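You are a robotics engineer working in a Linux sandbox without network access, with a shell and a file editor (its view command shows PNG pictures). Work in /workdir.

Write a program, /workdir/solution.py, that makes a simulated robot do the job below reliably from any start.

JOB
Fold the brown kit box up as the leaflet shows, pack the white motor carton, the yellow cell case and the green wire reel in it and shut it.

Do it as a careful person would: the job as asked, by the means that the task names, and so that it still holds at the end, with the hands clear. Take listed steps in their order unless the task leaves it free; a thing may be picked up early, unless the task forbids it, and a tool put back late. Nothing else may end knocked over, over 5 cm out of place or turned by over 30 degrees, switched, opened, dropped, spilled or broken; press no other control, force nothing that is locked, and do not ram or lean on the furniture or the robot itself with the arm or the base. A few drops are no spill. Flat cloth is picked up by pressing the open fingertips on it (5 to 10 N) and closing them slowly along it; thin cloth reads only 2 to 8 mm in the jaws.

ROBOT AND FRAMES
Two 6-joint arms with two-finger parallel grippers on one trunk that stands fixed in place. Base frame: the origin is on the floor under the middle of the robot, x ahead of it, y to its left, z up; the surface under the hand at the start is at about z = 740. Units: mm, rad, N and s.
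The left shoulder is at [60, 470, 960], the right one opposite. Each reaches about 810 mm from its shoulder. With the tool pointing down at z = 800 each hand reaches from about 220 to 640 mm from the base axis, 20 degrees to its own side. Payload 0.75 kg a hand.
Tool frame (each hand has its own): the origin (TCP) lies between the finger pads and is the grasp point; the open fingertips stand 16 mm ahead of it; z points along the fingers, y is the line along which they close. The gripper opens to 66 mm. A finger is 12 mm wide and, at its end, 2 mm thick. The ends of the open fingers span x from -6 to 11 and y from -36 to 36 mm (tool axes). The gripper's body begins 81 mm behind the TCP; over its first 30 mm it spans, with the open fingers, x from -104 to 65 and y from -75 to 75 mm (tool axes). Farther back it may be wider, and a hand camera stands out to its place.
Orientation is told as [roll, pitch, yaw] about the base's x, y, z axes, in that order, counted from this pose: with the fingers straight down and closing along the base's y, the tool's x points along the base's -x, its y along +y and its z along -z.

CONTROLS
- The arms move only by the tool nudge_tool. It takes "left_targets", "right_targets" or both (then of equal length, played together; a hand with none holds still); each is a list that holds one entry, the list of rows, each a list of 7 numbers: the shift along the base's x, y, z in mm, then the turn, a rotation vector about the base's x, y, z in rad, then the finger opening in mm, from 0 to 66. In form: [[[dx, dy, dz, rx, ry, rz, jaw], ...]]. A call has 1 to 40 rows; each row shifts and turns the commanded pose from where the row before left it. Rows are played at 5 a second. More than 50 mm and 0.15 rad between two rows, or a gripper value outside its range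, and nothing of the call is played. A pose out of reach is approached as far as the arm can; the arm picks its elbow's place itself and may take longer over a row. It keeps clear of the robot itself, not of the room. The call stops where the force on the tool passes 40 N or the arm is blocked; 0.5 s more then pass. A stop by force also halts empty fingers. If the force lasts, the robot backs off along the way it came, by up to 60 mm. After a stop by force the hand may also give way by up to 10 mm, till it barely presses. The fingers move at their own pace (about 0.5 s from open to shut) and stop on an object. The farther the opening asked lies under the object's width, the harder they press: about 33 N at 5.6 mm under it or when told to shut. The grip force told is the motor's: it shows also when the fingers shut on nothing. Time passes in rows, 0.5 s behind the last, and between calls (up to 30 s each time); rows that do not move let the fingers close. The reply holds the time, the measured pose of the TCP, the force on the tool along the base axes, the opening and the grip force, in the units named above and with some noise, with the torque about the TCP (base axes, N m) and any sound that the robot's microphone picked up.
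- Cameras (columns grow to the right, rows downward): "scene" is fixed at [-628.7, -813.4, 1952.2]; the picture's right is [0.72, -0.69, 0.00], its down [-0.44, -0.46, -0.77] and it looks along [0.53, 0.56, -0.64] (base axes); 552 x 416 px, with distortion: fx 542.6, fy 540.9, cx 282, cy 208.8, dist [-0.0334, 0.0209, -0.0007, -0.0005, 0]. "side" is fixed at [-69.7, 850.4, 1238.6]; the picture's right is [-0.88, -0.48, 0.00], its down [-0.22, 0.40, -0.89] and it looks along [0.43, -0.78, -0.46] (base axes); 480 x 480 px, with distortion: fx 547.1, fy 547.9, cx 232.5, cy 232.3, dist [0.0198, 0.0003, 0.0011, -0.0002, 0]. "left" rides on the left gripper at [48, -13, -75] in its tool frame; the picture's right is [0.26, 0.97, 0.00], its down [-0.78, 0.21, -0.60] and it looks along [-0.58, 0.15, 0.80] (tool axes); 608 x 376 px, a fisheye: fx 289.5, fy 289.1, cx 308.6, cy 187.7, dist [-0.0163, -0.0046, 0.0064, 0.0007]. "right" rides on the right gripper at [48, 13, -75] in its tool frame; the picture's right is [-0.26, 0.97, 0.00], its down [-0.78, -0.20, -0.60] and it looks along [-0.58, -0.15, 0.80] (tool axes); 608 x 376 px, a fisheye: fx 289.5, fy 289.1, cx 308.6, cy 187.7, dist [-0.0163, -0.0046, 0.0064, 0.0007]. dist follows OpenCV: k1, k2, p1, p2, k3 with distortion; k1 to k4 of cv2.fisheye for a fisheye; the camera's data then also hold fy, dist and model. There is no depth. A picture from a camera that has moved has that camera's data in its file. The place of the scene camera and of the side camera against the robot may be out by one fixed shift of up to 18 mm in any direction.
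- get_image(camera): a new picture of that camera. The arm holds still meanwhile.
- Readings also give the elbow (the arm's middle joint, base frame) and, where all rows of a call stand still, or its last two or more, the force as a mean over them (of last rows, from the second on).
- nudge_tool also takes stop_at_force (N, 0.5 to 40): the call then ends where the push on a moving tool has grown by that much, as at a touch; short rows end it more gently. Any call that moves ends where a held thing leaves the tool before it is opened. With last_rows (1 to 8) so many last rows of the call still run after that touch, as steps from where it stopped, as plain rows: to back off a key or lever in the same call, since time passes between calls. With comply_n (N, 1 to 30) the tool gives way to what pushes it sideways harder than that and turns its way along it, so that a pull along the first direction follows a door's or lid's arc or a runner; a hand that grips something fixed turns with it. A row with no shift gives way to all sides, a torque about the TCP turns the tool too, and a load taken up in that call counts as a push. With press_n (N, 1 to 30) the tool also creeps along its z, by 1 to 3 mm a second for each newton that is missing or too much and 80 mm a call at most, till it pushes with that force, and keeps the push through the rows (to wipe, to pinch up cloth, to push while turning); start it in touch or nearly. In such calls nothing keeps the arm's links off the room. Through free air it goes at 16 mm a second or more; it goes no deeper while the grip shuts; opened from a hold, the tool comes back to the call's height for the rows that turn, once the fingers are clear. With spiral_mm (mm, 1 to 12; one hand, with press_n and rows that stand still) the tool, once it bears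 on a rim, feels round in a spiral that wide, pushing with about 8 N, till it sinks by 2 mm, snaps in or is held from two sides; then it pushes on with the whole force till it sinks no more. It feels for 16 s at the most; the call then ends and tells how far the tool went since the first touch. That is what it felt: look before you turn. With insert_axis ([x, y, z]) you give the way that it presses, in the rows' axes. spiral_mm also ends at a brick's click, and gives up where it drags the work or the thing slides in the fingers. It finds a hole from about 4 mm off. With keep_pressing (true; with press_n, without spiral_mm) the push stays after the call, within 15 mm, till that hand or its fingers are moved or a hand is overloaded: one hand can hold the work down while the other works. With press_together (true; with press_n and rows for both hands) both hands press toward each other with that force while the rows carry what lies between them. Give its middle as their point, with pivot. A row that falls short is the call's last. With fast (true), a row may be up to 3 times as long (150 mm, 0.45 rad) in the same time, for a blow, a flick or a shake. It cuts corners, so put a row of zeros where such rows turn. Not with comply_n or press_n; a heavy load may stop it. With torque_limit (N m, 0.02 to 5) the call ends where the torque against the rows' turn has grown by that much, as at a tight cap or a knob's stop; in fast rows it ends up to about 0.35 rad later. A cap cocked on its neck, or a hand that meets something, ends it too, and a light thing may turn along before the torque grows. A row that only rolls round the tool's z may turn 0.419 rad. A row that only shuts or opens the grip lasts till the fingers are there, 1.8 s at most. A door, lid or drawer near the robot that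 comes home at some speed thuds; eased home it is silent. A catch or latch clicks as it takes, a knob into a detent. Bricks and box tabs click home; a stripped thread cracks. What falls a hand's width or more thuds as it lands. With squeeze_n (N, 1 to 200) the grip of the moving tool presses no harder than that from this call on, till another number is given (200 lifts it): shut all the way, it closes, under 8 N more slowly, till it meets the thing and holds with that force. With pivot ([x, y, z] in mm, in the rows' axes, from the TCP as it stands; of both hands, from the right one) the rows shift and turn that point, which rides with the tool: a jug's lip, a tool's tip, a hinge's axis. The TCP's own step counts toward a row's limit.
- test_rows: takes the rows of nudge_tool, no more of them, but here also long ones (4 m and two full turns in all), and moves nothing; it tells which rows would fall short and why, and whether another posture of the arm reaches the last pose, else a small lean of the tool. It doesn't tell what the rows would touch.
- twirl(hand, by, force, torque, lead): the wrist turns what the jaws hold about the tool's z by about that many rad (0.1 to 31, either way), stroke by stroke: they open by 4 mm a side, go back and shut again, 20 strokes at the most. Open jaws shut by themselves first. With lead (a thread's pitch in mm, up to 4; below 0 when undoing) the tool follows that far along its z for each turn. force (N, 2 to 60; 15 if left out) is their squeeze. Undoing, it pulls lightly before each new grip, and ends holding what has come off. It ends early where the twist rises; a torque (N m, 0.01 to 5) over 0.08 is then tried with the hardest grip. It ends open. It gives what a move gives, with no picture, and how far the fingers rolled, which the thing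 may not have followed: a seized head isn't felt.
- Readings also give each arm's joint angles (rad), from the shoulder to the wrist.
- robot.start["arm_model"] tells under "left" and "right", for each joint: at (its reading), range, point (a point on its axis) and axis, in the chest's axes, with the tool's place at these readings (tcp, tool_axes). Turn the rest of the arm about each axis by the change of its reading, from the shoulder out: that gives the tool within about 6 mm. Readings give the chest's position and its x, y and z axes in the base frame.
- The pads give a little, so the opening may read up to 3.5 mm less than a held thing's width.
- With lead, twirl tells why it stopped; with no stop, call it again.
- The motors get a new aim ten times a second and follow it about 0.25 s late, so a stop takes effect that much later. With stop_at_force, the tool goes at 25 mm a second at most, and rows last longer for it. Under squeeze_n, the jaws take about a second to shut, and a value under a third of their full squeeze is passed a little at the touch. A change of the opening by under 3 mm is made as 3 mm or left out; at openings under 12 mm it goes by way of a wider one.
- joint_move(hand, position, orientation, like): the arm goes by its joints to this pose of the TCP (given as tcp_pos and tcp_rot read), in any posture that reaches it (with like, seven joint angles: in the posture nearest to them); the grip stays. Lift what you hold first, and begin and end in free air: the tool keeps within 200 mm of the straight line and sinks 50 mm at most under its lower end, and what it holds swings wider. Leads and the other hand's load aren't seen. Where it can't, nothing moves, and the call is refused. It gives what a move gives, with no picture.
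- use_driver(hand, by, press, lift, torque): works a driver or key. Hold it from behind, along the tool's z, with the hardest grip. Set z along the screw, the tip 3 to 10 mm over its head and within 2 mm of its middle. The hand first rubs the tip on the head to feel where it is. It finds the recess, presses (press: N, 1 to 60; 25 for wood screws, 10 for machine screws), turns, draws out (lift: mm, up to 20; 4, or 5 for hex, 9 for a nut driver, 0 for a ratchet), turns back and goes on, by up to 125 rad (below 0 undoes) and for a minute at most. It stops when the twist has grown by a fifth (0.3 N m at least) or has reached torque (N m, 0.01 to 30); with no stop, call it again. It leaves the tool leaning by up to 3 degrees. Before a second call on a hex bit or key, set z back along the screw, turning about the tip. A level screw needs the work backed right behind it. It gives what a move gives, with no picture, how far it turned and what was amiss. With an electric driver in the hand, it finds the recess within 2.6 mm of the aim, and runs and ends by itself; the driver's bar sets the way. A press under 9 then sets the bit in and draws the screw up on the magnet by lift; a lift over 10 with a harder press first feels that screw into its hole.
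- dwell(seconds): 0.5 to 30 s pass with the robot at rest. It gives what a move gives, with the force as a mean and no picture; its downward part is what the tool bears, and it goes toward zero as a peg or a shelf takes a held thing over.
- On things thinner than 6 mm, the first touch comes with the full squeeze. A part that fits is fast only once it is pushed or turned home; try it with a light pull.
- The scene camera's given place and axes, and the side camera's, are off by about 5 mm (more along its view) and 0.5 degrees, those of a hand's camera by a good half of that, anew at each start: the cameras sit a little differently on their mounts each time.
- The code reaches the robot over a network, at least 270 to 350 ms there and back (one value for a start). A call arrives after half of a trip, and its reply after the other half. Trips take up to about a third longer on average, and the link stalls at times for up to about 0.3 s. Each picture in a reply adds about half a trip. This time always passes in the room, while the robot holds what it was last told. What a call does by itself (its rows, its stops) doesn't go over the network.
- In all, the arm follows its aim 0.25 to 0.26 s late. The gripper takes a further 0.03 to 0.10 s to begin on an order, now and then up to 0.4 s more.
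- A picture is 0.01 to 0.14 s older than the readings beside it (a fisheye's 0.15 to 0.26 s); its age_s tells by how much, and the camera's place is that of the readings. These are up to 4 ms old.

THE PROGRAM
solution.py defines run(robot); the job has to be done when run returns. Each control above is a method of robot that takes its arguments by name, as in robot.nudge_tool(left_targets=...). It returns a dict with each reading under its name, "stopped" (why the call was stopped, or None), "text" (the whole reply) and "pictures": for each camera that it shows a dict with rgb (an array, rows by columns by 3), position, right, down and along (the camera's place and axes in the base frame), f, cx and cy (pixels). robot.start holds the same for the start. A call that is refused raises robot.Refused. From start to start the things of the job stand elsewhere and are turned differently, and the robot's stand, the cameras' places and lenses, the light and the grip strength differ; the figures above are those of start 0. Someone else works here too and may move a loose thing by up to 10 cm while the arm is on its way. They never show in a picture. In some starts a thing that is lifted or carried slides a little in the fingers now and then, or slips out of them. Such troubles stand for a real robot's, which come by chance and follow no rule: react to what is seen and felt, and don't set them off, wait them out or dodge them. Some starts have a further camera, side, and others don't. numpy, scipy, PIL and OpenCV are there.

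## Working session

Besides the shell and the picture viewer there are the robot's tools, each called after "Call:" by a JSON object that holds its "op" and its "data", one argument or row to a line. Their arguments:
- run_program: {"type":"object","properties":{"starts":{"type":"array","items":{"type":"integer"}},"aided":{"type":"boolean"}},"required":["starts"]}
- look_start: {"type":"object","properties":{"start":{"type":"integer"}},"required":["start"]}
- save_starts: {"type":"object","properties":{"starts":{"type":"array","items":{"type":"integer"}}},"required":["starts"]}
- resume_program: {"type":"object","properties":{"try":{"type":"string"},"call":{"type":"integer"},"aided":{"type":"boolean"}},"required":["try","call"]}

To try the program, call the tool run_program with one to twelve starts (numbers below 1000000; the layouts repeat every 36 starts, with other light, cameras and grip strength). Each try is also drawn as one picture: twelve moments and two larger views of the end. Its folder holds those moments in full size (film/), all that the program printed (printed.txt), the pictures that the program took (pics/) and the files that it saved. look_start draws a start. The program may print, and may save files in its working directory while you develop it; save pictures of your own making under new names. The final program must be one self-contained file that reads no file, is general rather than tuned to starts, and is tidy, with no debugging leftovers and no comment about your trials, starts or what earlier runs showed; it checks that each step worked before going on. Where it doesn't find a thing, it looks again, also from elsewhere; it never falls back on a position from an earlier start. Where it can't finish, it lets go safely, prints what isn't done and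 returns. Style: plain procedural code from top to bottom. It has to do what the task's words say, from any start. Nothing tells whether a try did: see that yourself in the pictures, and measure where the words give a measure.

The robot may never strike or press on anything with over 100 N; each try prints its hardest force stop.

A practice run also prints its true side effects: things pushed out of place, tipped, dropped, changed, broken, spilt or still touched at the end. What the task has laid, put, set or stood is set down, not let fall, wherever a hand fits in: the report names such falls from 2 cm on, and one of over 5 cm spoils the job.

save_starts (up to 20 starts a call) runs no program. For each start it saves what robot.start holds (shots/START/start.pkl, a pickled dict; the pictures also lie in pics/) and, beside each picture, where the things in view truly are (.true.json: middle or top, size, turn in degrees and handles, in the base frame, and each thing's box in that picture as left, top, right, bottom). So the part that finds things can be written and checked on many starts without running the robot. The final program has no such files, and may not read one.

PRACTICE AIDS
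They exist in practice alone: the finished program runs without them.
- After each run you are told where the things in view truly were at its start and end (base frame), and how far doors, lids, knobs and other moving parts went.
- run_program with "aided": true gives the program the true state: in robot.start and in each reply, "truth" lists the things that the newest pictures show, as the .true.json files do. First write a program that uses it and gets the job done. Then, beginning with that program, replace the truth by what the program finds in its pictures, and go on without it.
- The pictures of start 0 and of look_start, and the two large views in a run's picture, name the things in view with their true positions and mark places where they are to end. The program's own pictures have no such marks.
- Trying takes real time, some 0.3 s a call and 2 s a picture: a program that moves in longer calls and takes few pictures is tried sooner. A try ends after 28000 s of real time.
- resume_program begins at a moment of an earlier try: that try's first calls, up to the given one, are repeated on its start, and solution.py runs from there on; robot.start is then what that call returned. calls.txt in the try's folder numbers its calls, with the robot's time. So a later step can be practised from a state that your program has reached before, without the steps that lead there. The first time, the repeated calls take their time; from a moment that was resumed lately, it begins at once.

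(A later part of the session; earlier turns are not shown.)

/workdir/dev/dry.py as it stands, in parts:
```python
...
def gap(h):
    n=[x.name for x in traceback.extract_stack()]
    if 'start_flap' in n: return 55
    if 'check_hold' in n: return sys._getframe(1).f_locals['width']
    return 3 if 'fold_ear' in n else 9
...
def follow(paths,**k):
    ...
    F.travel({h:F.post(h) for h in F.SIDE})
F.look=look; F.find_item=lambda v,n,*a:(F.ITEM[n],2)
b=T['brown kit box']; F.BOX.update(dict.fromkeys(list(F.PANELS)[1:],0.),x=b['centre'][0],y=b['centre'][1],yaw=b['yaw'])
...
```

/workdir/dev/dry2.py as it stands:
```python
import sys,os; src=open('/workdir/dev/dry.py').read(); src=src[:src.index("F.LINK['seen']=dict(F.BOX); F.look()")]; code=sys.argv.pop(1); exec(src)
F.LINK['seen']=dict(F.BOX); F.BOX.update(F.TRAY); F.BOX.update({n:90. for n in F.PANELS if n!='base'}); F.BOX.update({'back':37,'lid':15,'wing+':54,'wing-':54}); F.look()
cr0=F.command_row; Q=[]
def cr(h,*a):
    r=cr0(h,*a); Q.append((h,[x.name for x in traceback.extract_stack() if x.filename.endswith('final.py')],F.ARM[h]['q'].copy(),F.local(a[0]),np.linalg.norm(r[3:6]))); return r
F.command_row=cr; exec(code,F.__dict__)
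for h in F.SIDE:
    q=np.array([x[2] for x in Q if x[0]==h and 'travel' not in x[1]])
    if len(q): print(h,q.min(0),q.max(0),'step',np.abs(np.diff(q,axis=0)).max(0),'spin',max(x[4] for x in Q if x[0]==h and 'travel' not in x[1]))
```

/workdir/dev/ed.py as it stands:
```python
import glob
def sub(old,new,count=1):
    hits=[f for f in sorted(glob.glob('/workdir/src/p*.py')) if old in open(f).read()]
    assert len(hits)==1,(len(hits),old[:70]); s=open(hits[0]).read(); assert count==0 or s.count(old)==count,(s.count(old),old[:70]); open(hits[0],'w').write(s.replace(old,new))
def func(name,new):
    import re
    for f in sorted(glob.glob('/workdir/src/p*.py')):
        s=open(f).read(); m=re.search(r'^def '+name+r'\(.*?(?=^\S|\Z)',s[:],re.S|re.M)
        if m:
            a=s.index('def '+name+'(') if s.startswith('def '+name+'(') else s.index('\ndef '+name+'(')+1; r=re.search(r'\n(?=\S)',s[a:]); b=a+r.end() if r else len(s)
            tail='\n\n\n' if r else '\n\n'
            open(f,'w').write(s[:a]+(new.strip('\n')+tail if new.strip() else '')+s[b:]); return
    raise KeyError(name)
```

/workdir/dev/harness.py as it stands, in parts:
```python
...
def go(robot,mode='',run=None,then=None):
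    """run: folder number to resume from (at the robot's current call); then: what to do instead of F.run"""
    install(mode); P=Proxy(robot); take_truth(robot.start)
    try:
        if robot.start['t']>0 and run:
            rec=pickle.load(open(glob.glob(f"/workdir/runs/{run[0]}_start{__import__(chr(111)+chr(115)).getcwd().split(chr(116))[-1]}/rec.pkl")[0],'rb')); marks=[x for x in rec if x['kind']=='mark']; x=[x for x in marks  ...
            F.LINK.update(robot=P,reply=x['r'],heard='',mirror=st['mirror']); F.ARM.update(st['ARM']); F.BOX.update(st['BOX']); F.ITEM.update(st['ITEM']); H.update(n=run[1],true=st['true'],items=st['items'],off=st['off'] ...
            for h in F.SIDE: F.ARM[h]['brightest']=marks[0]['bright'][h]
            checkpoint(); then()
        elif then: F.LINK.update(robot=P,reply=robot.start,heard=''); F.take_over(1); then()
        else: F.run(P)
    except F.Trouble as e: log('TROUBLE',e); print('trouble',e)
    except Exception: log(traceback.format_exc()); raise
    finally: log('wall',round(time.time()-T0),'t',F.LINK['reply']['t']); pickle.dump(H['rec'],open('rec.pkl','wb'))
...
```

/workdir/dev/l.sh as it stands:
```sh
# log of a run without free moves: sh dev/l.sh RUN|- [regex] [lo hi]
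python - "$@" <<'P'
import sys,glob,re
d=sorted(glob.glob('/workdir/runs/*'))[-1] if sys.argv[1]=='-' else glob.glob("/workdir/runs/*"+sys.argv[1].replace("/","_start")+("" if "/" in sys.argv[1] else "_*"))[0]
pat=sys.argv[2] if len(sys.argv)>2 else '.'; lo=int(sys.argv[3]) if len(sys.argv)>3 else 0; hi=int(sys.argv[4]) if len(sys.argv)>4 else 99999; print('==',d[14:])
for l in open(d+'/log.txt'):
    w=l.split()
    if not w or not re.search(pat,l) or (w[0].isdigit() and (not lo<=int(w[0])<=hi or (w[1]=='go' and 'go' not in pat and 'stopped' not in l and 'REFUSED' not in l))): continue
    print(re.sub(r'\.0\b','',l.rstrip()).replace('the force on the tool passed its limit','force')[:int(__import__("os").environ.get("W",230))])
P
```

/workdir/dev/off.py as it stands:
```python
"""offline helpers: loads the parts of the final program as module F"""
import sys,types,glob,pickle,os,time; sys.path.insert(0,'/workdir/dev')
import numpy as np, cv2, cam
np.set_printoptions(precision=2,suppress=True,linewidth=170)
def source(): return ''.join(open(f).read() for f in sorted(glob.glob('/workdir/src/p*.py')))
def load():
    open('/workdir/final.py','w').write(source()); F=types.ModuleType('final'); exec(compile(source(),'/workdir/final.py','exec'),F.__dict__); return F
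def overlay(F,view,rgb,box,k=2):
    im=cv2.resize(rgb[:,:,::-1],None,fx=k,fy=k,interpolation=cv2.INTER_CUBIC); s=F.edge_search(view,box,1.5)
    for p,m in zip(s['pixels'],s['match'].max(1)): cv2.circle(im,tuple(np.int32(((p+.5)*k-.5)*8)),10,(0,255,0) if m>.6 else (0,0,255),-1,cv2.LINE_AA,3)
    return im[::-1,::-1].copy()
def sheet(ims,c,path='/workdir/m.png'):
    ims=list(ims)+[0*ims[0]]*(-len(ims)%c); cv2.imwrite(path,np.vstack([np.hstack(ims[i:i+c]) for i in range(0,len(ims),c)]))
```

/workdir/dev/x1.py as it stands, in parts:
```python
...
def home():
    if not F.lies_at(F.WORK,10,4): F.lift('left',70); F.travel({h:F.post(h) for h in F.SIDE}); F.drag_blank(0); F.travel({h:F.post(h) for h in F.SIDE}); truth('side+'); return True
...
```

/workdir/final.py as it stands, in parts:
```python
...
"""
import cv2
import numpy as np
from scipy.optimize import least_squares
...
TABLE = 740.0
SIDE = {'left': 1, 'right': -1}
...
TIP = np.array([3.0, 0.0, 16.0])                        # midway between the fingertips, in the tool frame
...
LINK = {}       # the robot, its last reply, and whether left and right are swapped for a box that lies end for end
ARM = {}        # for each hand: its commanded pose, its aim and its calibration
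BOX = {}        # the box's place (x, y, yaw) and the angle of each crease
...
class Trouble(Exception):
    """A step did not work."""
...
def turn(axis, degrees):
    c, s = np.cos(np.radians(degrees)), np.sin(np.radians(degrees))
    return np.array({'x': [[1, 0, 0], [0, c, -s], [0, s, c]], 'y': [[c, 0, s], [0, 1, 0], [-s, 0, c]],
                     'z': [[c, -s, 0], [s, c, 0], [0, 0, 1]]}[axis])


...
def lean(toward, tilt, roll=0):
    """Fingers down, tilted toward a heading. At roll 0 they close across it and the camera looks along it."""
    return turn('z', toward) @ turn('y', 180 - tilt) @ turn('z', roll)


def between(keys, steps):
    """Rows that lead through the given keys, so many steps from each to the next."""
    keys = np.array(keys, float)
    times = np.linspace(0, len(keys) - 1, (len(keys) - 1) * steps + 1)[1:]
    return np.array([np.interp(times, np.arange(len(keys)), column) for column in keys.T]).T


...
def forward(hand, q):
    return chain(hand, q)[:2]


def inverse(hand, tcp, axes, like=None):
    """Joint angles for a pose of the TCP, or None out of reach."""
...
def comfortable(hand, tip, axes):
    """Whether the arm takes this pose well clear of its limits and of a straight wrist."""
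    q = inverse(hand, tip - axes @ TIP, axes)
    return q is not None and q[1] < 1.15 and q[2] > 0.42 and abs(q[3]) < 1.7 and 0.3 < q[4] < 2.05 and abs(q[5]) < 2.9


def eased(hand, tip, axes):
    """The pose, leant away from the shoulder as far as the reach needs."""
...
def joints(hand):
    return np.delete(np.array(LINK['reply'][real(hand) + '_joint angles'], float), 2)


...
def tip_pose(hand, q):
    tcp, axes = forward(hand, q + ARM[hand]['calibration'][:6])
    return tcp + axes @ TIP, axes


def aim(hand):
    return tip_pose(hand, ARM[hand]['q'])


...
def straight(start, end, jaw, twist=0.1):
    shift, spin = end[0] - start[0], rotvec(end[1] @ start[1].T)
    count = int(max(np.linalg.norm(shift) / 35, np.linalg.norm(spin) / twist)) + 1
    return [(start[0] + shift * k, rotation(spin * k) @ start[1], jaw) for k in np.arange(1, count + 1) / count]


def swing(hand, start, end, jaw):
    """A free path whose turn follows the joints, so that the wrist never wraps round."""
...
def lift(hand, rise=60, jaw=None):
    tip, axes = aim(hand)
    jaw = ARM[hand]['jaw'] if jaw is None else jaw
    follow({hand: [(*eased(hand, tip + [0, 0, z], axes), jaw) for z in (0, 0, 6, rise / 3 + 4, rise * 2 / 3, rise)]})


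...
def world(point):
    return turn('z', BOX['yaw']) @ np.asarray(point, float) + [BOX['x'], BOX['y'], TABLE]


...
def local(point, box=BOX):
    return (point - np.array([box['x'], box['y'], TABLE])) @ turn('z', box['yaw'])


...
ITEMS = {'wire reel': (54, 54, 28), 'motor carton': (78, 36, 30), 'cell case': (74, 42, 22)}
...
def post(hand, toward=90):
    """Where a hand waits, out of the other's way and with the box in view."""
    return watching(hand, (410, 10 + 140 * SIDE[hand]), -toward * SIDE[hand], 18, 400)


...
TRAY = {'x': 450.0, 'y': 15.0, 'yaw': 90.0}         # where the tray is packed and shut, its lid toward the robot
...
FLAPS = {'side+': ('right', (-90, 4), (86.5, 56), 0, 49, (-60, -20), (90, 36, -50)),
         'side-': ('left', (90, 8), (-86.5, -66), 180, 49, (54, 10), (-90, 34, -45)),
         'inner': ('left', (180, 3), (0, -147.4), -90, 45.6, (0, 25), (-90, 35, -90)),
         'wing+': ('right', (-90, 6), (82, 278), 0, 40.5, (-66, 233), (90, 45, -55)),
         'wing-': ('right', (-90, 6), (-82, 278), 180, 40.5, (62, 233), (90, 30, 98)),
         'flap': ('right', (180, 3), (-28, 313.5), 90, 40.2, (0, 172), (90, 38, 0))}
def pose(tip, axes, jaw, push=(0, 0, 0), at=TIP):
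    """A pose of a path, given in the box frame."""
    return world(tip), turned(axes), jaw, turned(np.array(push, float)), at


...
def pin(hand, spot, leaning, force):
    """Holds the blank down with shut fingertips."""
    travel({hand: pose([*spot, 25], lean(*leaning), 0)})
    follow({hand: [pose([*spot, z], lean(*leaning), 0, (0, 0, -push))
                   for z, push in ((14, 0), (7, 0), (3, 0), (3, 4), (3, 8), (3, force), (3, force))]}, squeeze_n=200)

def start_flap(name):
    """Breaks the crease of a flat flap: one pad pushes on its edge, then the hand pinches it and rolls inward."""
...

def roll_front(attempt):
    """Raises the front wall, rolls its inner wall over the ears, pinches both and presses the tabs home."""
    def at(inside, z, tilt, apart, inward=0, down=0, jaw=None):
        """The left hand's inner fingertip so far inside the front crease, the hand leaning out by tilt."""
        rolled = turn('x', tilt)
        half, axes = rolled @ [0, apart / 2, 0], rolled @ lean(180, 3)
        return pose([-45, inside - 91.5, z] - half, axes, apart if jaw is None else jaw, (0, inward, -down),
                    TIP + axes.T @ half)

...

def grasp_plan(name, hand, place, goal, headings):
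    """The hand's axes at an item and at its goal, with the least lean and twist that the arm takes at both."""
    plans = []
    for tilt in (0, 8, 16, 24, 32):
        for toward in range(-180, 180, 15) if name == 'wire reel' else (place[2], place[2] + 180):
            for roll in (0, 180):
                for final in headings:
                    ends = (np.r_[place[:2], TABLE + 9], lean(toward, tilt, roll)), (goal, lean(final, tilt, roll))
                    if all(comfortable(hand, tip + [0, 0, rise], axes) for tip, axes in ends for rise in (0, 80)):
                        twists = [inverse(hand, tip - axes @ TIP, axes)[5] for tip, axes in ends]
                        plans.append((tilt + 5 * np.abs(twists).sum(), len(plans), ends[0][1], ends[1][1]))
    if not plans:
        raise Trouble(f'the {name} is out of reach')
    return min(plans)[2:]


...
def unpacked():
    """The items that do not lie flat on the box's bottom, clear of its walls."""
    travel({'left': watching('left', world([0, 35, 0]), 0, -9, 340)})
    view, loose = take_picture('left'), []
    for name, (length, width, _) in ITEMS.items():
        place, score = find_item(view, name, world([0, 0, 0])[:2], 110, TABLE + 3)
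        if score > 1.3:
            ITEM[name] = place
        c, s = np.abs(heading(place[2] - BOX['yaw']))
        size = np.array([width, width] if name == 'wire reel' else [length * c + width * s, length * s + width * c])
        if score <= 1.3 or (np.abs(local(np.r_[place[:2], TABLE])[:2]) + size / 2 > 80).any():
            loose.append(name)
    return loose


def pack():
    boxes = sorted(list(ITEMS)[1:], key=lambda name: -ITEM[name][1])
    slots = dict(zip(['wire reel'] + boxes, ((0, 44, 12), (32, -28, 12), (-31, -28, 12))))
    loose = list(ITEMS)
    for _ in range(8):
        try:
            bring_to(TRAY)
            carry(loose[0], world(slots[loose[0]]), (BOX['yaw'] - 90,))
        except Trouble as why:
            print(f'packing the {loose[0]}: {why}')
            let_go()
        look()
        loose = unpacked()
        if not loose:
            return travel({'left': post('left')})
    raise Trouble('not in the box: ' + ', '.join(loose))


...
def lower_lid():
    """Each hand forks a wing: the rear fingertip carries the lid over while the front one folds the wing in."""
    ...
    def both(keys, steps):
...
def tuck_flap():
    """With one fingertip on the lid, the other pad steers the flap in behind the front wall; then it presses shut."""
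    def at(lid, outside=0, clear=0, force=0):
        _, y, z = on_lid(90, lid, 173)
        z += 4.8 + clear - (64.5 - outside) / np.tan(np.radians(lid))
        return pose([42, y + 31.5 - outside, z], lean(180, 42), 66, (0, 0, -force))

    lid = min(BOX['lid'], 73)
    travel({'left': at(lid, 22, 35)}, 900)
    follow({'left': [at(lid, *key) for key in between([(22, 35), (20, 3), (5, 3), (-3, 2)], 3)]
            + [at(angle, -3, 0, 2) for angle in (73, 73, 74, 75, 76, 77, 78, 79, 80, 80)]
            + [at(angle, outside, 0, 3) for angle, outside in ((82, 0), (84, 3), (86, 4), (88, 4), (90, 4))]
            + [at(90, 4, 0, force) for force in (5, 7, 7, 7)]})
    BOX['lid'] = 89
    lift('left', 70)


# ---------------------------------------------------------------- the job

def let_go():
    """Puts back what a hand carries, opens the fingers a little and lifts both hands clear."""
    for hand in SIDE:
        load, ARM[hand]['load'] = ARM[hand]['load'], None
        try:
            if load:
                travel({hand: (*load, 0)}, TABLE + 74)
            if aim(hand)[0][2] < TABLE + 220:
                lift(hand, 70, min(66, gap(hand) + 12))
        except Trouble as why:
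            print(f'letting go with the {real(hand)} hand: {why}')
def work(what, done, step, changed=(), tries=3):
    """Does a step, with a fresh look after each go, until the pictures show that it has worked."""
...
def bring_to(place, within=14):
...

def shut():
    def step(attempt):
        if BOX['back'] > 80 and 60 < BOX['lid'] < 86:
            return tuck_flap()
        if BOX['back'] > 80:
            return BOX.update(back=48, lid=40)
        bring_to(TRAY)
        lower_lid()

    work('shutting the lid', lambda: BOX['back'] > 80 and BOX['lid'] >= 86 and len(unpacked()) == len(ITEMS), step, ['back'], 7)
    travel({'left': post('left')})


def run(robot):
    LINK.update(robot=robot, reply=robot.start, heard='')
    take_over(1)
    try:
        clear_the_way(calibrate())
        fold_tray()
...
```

```bash
cd /workdir/dev; cat > e1.py <<'P'
from ed import *
func('grasp_plan','''
def grasp_plan(name, hand, place, goal, headings):
    """The hand's axes at an item and at its goal, with the least lean and twist that the arm takes at both."""
    towards = range(-180, 180, 15) if name == 'wire reel' else (place[2], place[2] + 180)
    for skew in ((0,), (-20, 20), (-40, 40), (-65, 65)):
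        plans = []
        for tilt, aside, toward, roll, final in product(range(0, 41, 8), skew, towards, (0, 180), headings):
            ends = [(tip, lean(way + aside, tilt, roll + aside)) for tip, way in ((np.r_[place[:2], TABLE + 9], toward), (goal, final))]
            if all(comfortable(hand, tip + [0, 0, rise], axes) for tip, axes in ends for rise in (0, 80)):
                twists = [inverse(hand, tip - axes @ TIP, axes)[5] for tip, axes in ends]
                plans.append((tilt + 5 * np.abs(twists).sum(), len(plans), ends[0][1], ends[1][1]))
        if plans:
            return min(plans)[2:]
    raise Trouble(f'the {name} is out of reach')
''')
sub("import cv2\n","from itertools import product\n\nimport cv2\n")
P
python e1.py; cat > e2.py <<'P'
import off,numpy as np
F=off.load(); F.BOX.update(F.TRAY)
for p in ((691,274),(720,274),(750,274),(700,200),(730,450),(750,450),(650,180),(240,470),(220,400),(200,300),(300,600),(600,620)):
    o=[]
    for yaw in range(9,180,30):
        try: g=F.grasp_plan('motor carton','left',np.r_[p,yaw],F.world([32,-21,12]),(0,))[0]; o.append('%2d/%2d'%(round(np.degrees(np.arccos(-g[2,2]))),abs(np.degrees(np.arcsin(g[2,1])))))
        except F.Trouble: o.append('  -  ')
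    print(p,*o)
P
python e2.py
```

```text
(691, 274) 24/ 0 32/10 24/21 40/12 32/ 0 24/ 0
(720, 274) 40/ 0 32/19 32/28   -   32/10 32/ 0
(750, 274)   -     -     -     -     -     -  
(700, 200) 32/10 32/28 40/35   -   40/ 0 32/ 0
(730, 450) 24/ 0 40/ 0 32/19 32/28 32/10 32/ 0
(750, 450) 32/ 0 40/12 32/28   -   40/12 40/ 0
(650, 180) 32/ 0 32/10 24/21 24/ 7 24/ 0 24/ 0
(240, 470)  0/ 0  0/ 0  8/ 0  8/ 0  8/ 0  0/ 0
(220, 400)  8/ 0  8/ 0  8/ 0  8/ 0  8/ 0  8/ 0
(200, 300)  0/ 0  0/ 0  0/ 0  0/ 0  0/ 0  0/ 0
(300, 600)  0/ 0  0/ 0  0/ 0  0/ 0  0/ 0  0/ 0
(600, 620)  0/ 0  0/ 0  0/ 0  0/ 0  0/ 0  0/ 0
```

```bash
cd /workdir/dev; cat > e1.py <<'P'
from ed import *
sub("for skew in ((0,), (-20, 20), (-40, 40), (-65, 65)):","for skew in ((0,), (-20, 20), (-40, 40)):")
sub('''            ends = [(tip, lean(way + aside, tilt, roll + aside)) for tip, way in ((np.r_[place[:2], TABLE + 9], toward), (goal, final))]
''','''            ends = ((np.r_[place[:2], TABLE + 9], lean(toward + aside, tilt, roll + aside)),
                    (goal, lean(final + aside, tilt, roll + aside)))
''')
func('travel','''
def correct_command(hand, before):
    """Learns from where a free hand has come to rest: a little from each joint that moved, all from a large error."""
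    arm, q = ARM[hand], joints(hand)
    error = q - arm['q']
    arm['rests'] = 1 if np.linalg.norm(tip_pose(hand, q)[0] - aim(hand)[0]) > 13 else arm['rests'] + 1
    if arm['rests'] > 1:
        telling = (np.abs(arm['way']) > 0.9) & (np.abs(q - before) > 0.001)
        error = np.clip(error, -0.02, 0.02) * telling / min(arm['rests'], 4)
    (tcp, axes), (wanted, wanted_axes) = forward(hand, arm['q'] + error), forward(hand, arm['q'])
    arm['command'] = arm['command'][0] + tcp - wanted, axes @ wanted_axes.T @ arm['command'][1]


def travel(goals, height=845):
    """Takes each hand up, over and down to its (tip, axes, jaw)."""
    paths, before = {}, {hand: joints(hand) for hand in goals}
    for hand, (tip, axes, jaw, *_) in goals.items():
        here = aim(hand)
        above = eased(hand, np.r_[here[0][:2], max(here[0][2], height)], here[1])
        over = eased(hand, np.r_[tip[:2], max(tip[2], height)], axes)
        path = straight(here, above, ARM[hand]['jaw']) + swing(hand, above, over, jaw) + straight(over, (tip, axes), jaw)
        path = [here] + [(*eased(hand, *step[:2]), step[2]) for step in path[:-1]] + path[-1:] * 2
        paths[hand] = [step for a, b in zip(path, path[1:]) for step in straight(a, b, b[2], 0.135)]
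    follow(paths)
    for hand in goals:
        correct_command(hand, before[hand])
''')
func('roll_front','''
def astride(inside, z, tilt, apart, inward=0, down=0, jaw=None):
    """The left hand over the front wall: its inner fingertip so far inside the crease, the hand leaning out by tilt."""
    rolled = turn('x', tilt)
    half, axes = rolled @ [0, apart / 2, 0], rolled @ lean(180, 3)
    return pose([-45, inside - 91.5, z] - half, axes, apart if jaw is None else jaw, (0, inward, -down), TIP + axes.T @ half)


def press_tabs(y):
    """While the left hand holds the front wall closed, the right presses on its top until the tabs click home."""
    def ridge(z, force=0):
        axes = lean(225, 37, -90)
        return pose([66, y, z] + 2 * np.sign(axes[2, 1]) * axes[:, 1], axes, 0, (0, 0, -force))

    def on_ridge():
        return local(tip_pose('right', joints('right'))[0])[2] > 47

    travel({'right': ridge(72)}, 812)
    follow({'right': [ridge(*key) for key in ((66,), (62,), (58,), (56, 4), (55, 8), (54, 12), (53, 16))],
            'left': [astride(8.4, 19, 0, 10, 0, 3, 0)]}, squeeze_n=8)
    try:
        for force in (24, 28, 31, 33, 35):
            if 'click' not in LINK['heard'] and on_ridge():
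                follow({'right': [ridge(52, force - less) for less in (3, 1, 0)], 'left': [astride(8.4, 17, 0, 10, 0, 10, 0)]})
        follow({'left': [astride(8.4, 17, 0, 10, 0, 0, jaw) for jaw in (0, 12, 12, 15, 15)]})
        if 'click' in LINK['heard']:
            follow({'right': [ridge(51, force) for force in (26, 28, 28, 28)]})
    except Trouble as why:
        print(f'pressing the tabs home: {why}')
    follow({'right': [ridge(*key) for key in ((53, 12), (55, 4), (60,), (68,), (78,))], 'left': [astride(8.4, 19, 0, 10, jaw=15)]})
    for hand in SIDE:
        correct_command(hand, joints(hand))
    return 'click' in LINK['heard']


def roll_front(_):
    """Raises the front wall, rolls its inner wall over the ears, pinches both and presses the tabs home."""
    pin('right', *FLAPS['inner'][5:], 20)
    LINK['heard'] = ''
    if BOX['front'] + BOX['inner'] < 22:
        start_flap('inner')
    travel({'left': astride(-120, 12, 31, 0)})
    rise = between([(-105, 2.5, 31, 0, 1), (-98, 6, 33, 0, 3), (-90, 22, 35, 0, 3), (-79, 40, 35, 0, 2),
                    (-60, 55, 35, 0, 2), (-38, 63, 35, 0, 1), (-30, 67, 35, 30, 1), (-22, 70, 35, 62, 1)], 3)
    roll = between([(-22, 70, 35, 62, 1, 0), (0, 70, 35, 62, 1, 0), (16, 68, 35, 62, 1, 1), (31, 62, 35, 55, 2, 2),
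                    (35, 54, 30, 44, 2, 4), (34, 44, 22, 39.5, 0, 7), (31, 35, 17, 35, 0, 7), (25, 27, 10, 28, 0, 5),
                    (20, 22, 4, 22, 0, 3)], 3)
    BOX.update(front=52, top=39, inner=78)
    follow({'left': [astride(*key) for key in [(-118, 6, 31, 0), (-114, 3, 31, 0), (-109, 2.5, 31, 0), *rise, *roll]]},
           squeeze_n=200)
    follow({'left': [astride(inside, 20, 0, apart, 0, 3, 0) for inside, apart in ((18, 19), (15, 16), (12, 13), *[(8.4, 10)] * 4)]})
    lift('right', 75)
    if not 5 < gap('left') < 13:
        raise Trouble('the inner wall did not close')
    follow({'left': [astride(8.4, 19, 0, 10, 0, 3, 0)] * 2}, squeeze_n=8)
    wall = local(tip_pose('left', joints('left'))[0])[1]
    if any(press_tabs(wall + aside) for aside in (1.3, -2.2, -5.5, 4.5)):
        BOX.update(front=90, top=92, inner=87)
    follow({'left': [astride(8.4, z, 0, 10, jaw=jaw) for z, jaw in ((20, 30), (20, 50), (40, 50), (65, 50), (85, 50))]},
           squeeze_n=200)
    lift('right')
''')
sub("((0, 44, 12), (32, -28, 12), (-31, -28, 12))","((0, 52, 12), (32, -21, 12), (-31, -21, 12))")
sub("(np.abs(local(np.r_[place[:2], TABLE])[:2]) + size / 2 > 80).any()","(np.abs(local(np.r_[place[:2], TABLE])[:2] - [0, 7]) + size / 2 > 80).any()")
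sub('''    BOX['lid'] = 89
    lift('left', 70)
''','''    BOX['lid'] = 89
    lift('left', 70)


def press_shut():
    """Presses the lid and then the front wall's top down; tells whether the lid lay as low as a shut one does."""
    axes, heights = lean(180, 25, -90), []
    for y, force in ((-62, 9), (-86, 24)):
        travel({'left': pose([40, y, 80], axes, 0)}, TABLE + 85)
        follow({'left': [pose([40, y, z], axes, 0, (0, 0, -force * share))
                         for z, share in ((70, 0), (62, 0), (56, 0), (54, 0.3), (53, 0.6), (53, 0.8), *[(53, 1)] * 3)]},
               squeeze_n=200)
        heights.append(local(tip_pose('left', joints('left'))[0])[2])
        follow({'left': [pose([40, y, z], axes, 0, (0, 0, -force * share)) for z, share in ((53, 0.5), (54, 0), (62, 0), (80, 0))]})
    return heights[0] < 58
''')
func('shut','''
def shut():
    def step(_):
        LINK['pressed'] = False
        if BOX['back'] > 80 and BOX['lid'] > 80:
            LINK['pressed'] = press_shut()
        elif BOX['back'] > 80 and BOX['lid'] > 60:
            tuck_flap()
        elif BOX['back'] > 80:
            BOX.update(back=48, lid=40)
        else:
            bring_to(TRAY)
            lower_lid()

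    work('shutting the lid', lambda: LINK['pressed'] and BOX['back'] > 80 and BOX['lid'] >= 86 and len(unpacked()) == len(ITEMS),
         step, ['back'], 9)
    travel({'left': post('left')})
''')
sub("heard='')","heard='', pressed=False)")
P
python e1.py; sed -i "s/heard=''/heard='',pressed=False/g" harness.py dry.py dry2.py; sed -i "s/F.look=look; F.find_item=lambda v,n,\*a:(F.ITEM\[n\],2)/F.look=look; F.find_item=lambda v,n,*a:(F.ITEM[n],2*(F.BOX['back']<80))/" dry.py; python dry.py 0 0 0 7 2>&1 | tail -32 | cut -c1-200
```

```text
start_flap 905 ['aim hands 19 d405 wrist']
bend_flap 947 ['aim hands 19 d405 rail']
bend_flap 954 ['aim hands 20 d405 rail']
raise_lid 1082 ['aim hands 20 rail f-']
both 1249 {'right singular'} [ 0.7  0.3  2.   1.3  0.3 -0.6] [ 0.8  0.4  1.9  1.3  0.3 -0.6]
ok 214 calls 542
```

```bash
cd /workdir; python dev/sf2.py 094 | cut -c1-150; sh dev/l.sh 094/2 "pin|start_flap|GLANCE" 80 125 | cut -c1-200
```

```text
094_start0
  80 side+  x400 | in -18.8  6.5 out  -2.3 -1.1 F  14   6 g 0 | in -10.3  2.0 out  39.6 23.1 F  20  14 g 9 -> 93
 100 side-  x404 | in -16.6  6.2 out   0.0 -1.0 F  23   8 g 0 | in  -9.5  3.4 out  39.8 25.1 F  19   5 g 9 -> 92
 176 inner  x405 | in -17.5  6.4 out   0.5 -0.5 F  18   4 g 7 | in  -7.5  1.9 out  33.7 31.7 F  23  15 g10 -> 11
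094_start1
  66 side+  x419 | in -20.1  7.8 out  -3.6 -0.1 F  13   2 g 0 | in -12.2  2.5 out  37.5 23.8 F  15  14 g11 -> 90
  93 side-  x410 | in -17.4  6.9 out  -0.8 -0.4 F  20   8 g 2 | in -11.4  3.3 out  40.1 25.6 F  18   7 g 9 -> 92
 169 inner  x415 | in -16.8  6.7 out   1.2 -0.2 F  18   6 g 8 | in  -7.3  2.3 out  33.9 32.2 F  22  15 g12 -> 93
 206 wing+  x402 | in -18.9  6.6 out  -2.3  0.1 F  12   9 g 7 | in  -8.5  2.6 out  32.7 20.8 F  17  12 g 9 -> 75
 225 wing-  x397 | in -17.3  5.6 out  -0.1 -0.8 F  20   7 g 6 | in -10.2  4.1 out  31.2 22.1 F  19   6 g 9 -> 76
 244 flap   x396 | in -18.6  6.3 out  -1.2 -0.4 F  16   6 g 8 | in -12.5  2.5 out  32.2 22.0 F  21  15 g11 -> 97
094_start2
  76 side+  x413 | in -17.2  6.6 out  -0.7 -0.6 F  -5   4 g 0 STOP -> 6
  97 side+  x432 | in -20.7  8.6 out  -4.2  0.7 F  15   2 g 1 | in -21.9  2.2 out  23.5 20.1 F  11   8 g 0 -> 6
 119 side+  x411 | in -19.2  7.7 out  -2.7  0.1 F  11   8 g 0 | in -12.2  3.1 out  38.7 25.0 F  16  13 g11 -> 91
 139 side-  x416 | in -15.8  6.2 out   0.8 -1.0 F  19   7 g 0 | in -10.5  3.7 out  40.9 26.4 F  20   8 g10 -> 91
 215 inner  x419 | in -18.0  6.2 out   0.2 -0.8 F  16   4 g 7 | in  -6.6  1.6 out  33.2 30.3 F  24  15 g10 -> 91
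 253 wing+  x404 | in -18.6  6.0 out  -0.6 -0.4 F  15   4 g 7 | in -12.2  3.3 out  32.4 22.7 F  20  14 g10 -> 77
 272 wing-  x402 | in -17.1  5.7 out   0.1 -0.9 F  24   8 g 7 | in -12.7  2.9 out  31.6 22.0 F  18   7 g 9 -> 77
 291 flap   x402 | in -17.4  5.3 out   0.1 -1.1 F  17   5 g 7 | in -14.5  2.3 out  31.9 22.3 F  18  13 g12 -> 98
094_start27
  68 side+  x414 | in -17.2  2.5 out  -0.6 -4.5 F  15   3 g 1 | in -11.4  3.2 out  40.5 25.3 F  16  14 g11 -> 91
  88 side-  x416 | in -15.7  6.6 out   0.9 -0.4 F  14   7 g 1 | in  -8.3  3.4 out  41.2 25.2 F  20   6 g10 -> 92
 164 inner  x419 | in -18.2  7.2 out  -0.1  0.1 F  18   3 g 7 | in  -8.6  3.1 out  32.6 32.8 F  23  14 g10 -> 98
 201 wing+  x404 | in -14.1  2.9 out   4.1 -3.1 F  16  -1 g 7 | in -12.7  3.4 out  32.9 23.3 F  20  17 g10 -> 76
 220 wing-  x402 | in -17.5  7.6 out   0.4  0.8 F   8   6 g 6 | in  -8.6  4.0 out  32.9 22.2 F  19   7 g10 -> 75
 239 flap   x402 | in -18.6  6.4 out  -1.0 -0.3 F  13   7 g 7 | in  -9.4  2.6 out  32.9 20.8 F  23  16 g11 -> 98
094_start3
  88 side+  x418 | in -21.6  3.9 out  -5.2 -4.0 F  12   0 g 0 | in -12.6  2.8 out  37.5 24.3 F  13  14 g10 -> 92
 115 side-  x411 | in -16.5  6.0 out   0.1 -1.1 F  12   0 g 1 | in  -9.8  2.9 out  40.2 24.6 F  24   7 g11 -> 92
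 191 inner  x415 | in -18.4  5.9 out  -0.2 -1.1 F  15   2 g 7 | in  -8.1  2.3 out  32.6 31.2 F  24  13 g 8 -> 92
 229 wing+  x400 | in -20.7  3.6 out  -2.7 -2.9 F  10   1 g 6 | in -11.5  2.1 out  31.0 20.9 F  21  16 g11 -> 77
 248 wing-  x399 | in -16.8  5.3 out   0.5 -1.0 F  17   8 g 6 | in  -9.0  3.0 out  33.3 21.7 F  21   6 g 9 -> 74
 267 flap   x399 | in -19.0  6.2 out  -1.5 -0.2 F  15   1 g 5 | in  -8.4  1.6 out  33.0 19.8 F  24  14 g11 -> 93
094_start30
  86 side+  x413 | in -20.8  7.2 out  -4.3 -0.5 F  10   2 g 0 | in -21.3  2.3 out  25.5 21.1 F  10  10 g 0 -> 6
 108 side+  x414 | in -18.3  6.7 out  -1.7 -0.8 F  13   4 g 2 | in -13.5  3.2 out  38.9 25.5 F  12  18 g10 -> 93
 128 side-  x416 | in -17.0  7.3 out  -0.3  0.1 F  27   7 g 1 | in  -8.6  4.2 out  40.5 25.8 F  20   6 g 9 -> 92
 204 inner  x417 | in -17.6  7.0 out   0.2  0.2 F  17   5 g 7 | in  -8.0  3.1 out  33.3 32.7 F  23  15 g10 -> 92
 242 wing+  x403 | in -19.4  7.4 out  -1.9  0.9 F  13   2 g 5 | in  -9.8  3.1 out  32.0 21.3 F  16  13 g10 -> 76
 261 wing-  x400 | in -18.2  6.2 out  -0.0 -0.3 F  14   6 g 7 | in  -9.0  3.9 out  32.7 22.2 F  18   6 g 9 -> 75
 280 flap   x402 | in -18.1  5.9 out  -0.3 -0.7 F  17   5 g 7 | in -12.3  2.3 out  33.2 21.8 F  21  17 g11 -> 99
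094_start35
 104 side+  x409 | in -19.3  6.2 out  -2.9 -1.2 F  13   5 g 0 | in  -9.6  1.6 out  39.2 22.5 F  20  12 g 8 -> 15
 129 side+  x410 | in -21.0  6.0 out  -4.5 -1.5 F  11   2 g 0 | in -11.1  1.7 out  36.9 22.0 F  19  12 g 3 -> 22
 165 side-  x413 | in -16.4  6.9 out   0.2 -0.2 F  23   7 g 0 | in  -9.7  2.3 out  39.7 23.7 F  20   8 g 8 -> 92
 241 inner  x411 | in -18.6  6.7 out  -0.3 -0.3 F  14   6 g 8 | in  -6.9  2.8 out  32.8 31.4 F  23  14 g10 -> 95
 280 wing+  x401 | in -19.5  5.4 out  -2.0 -0.9 F  12   1 g 5 | in  -8.9  1.9 out  32.7 20.0 F  20  15 g10 -> 74
 299 wing-  x397 | in -17.2  5.1 out  -0.0 -1.4 F  24   8 g 6 | in  -9.8  1.7 out  32.5 19.9 F  22   7 g10 -> 74
 318 flap   x397 | in -18.5  5.4 out  -0.8 -1.0 F  16   1 g 7 | in  -7.3  1.5 out  33.4 18.9 F  21  14 g 9 -> 95
094_start7
  89 side+  x417 | in -15.5  2.2 out   1.1 -4.8 F  16  -1 g 0 | in -12.1  2.3 out  39.6 24.8 F  20  14 g11 -> 91
 109 side-  x420 | in -16.9  7.0 out  -0.3 -0.1 F   9   4 g 0 | in  -9.0  3.4 out  40.3 25.1 F  20   6 g 9 -> 92
 185 inner  x421 | in -18.2  6.6 out   0.2 -0.5 F  18   4 g 8 | in  -8.2  2.7 out  32.7 32.3 F  22  14 g11 -> 96
 222 wing+  x402 | in -17.6  2.9 out   0.4 -3.4 F  13   1 g 7 | in -15.9  3.5 out  31.4 24.0 F  19  15 g10 -> 78
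 241 wing-  x399 | in -17.6  5.9 out  -0.4 -0.6 F  19   7 g 6 | in -11.4  3.2 out  31.6 22.0 F  17   5 g 8 -> 74
 260 flap   x400 | in -18.8  6.3 out  -1.2 -0.2 F  16   7 g 8 | in -13.4  2.4 out  32.1 22.3 F  17  14 g11 -> 96
== 094_start2
93 pin:872 l [-61 -19.9 3.6] d[-1 0.1 0.6] r[-0.1 0.7 -0.6] F[-3 3 22] g0
95 GLANCE right moved [-0.7 0.4 -0.1] err [-0.5 0.8 -0.8]
97 start_flap:893 r [98.5 56.8 4.6] d[-4.3 0.8 0.9] r[0.3 0.9 0.5] F[15 13 2] g66
98 start_flap:898 r [87.3 58.4 11.1] d[-12.9 2.4 -5.5] r[-0.4 2.5 -0.1] F[11 8 8] g48.8
115 pin:872 l [-59.7 -19.4 3.4] d[0.3 0.6 0.4] r[-0.2 0.5 -0.7] F[-2 2 20] g0
117 GLANCE right moved [0 0.1 -0.1] err [-0.6 0.7 -0.8]
119 start_flap:893 r [100.1 55.8 3.9] d[-2.7 -0.2 0.2] r[0.1 0.7 0.9] F[11 2 8] g66
120 start_flap:898 r [99.8 56 14.1] d[-0.4 0 -2.5] r[0.2 0.8 1.3] F[16 7 13] g55.4
121 start_flap:904 r [113.8 56.8 27.8] d[1.1 0.8 -2.1] r[0.2 -0.1 0] F[-4 -6 -5] g66
```

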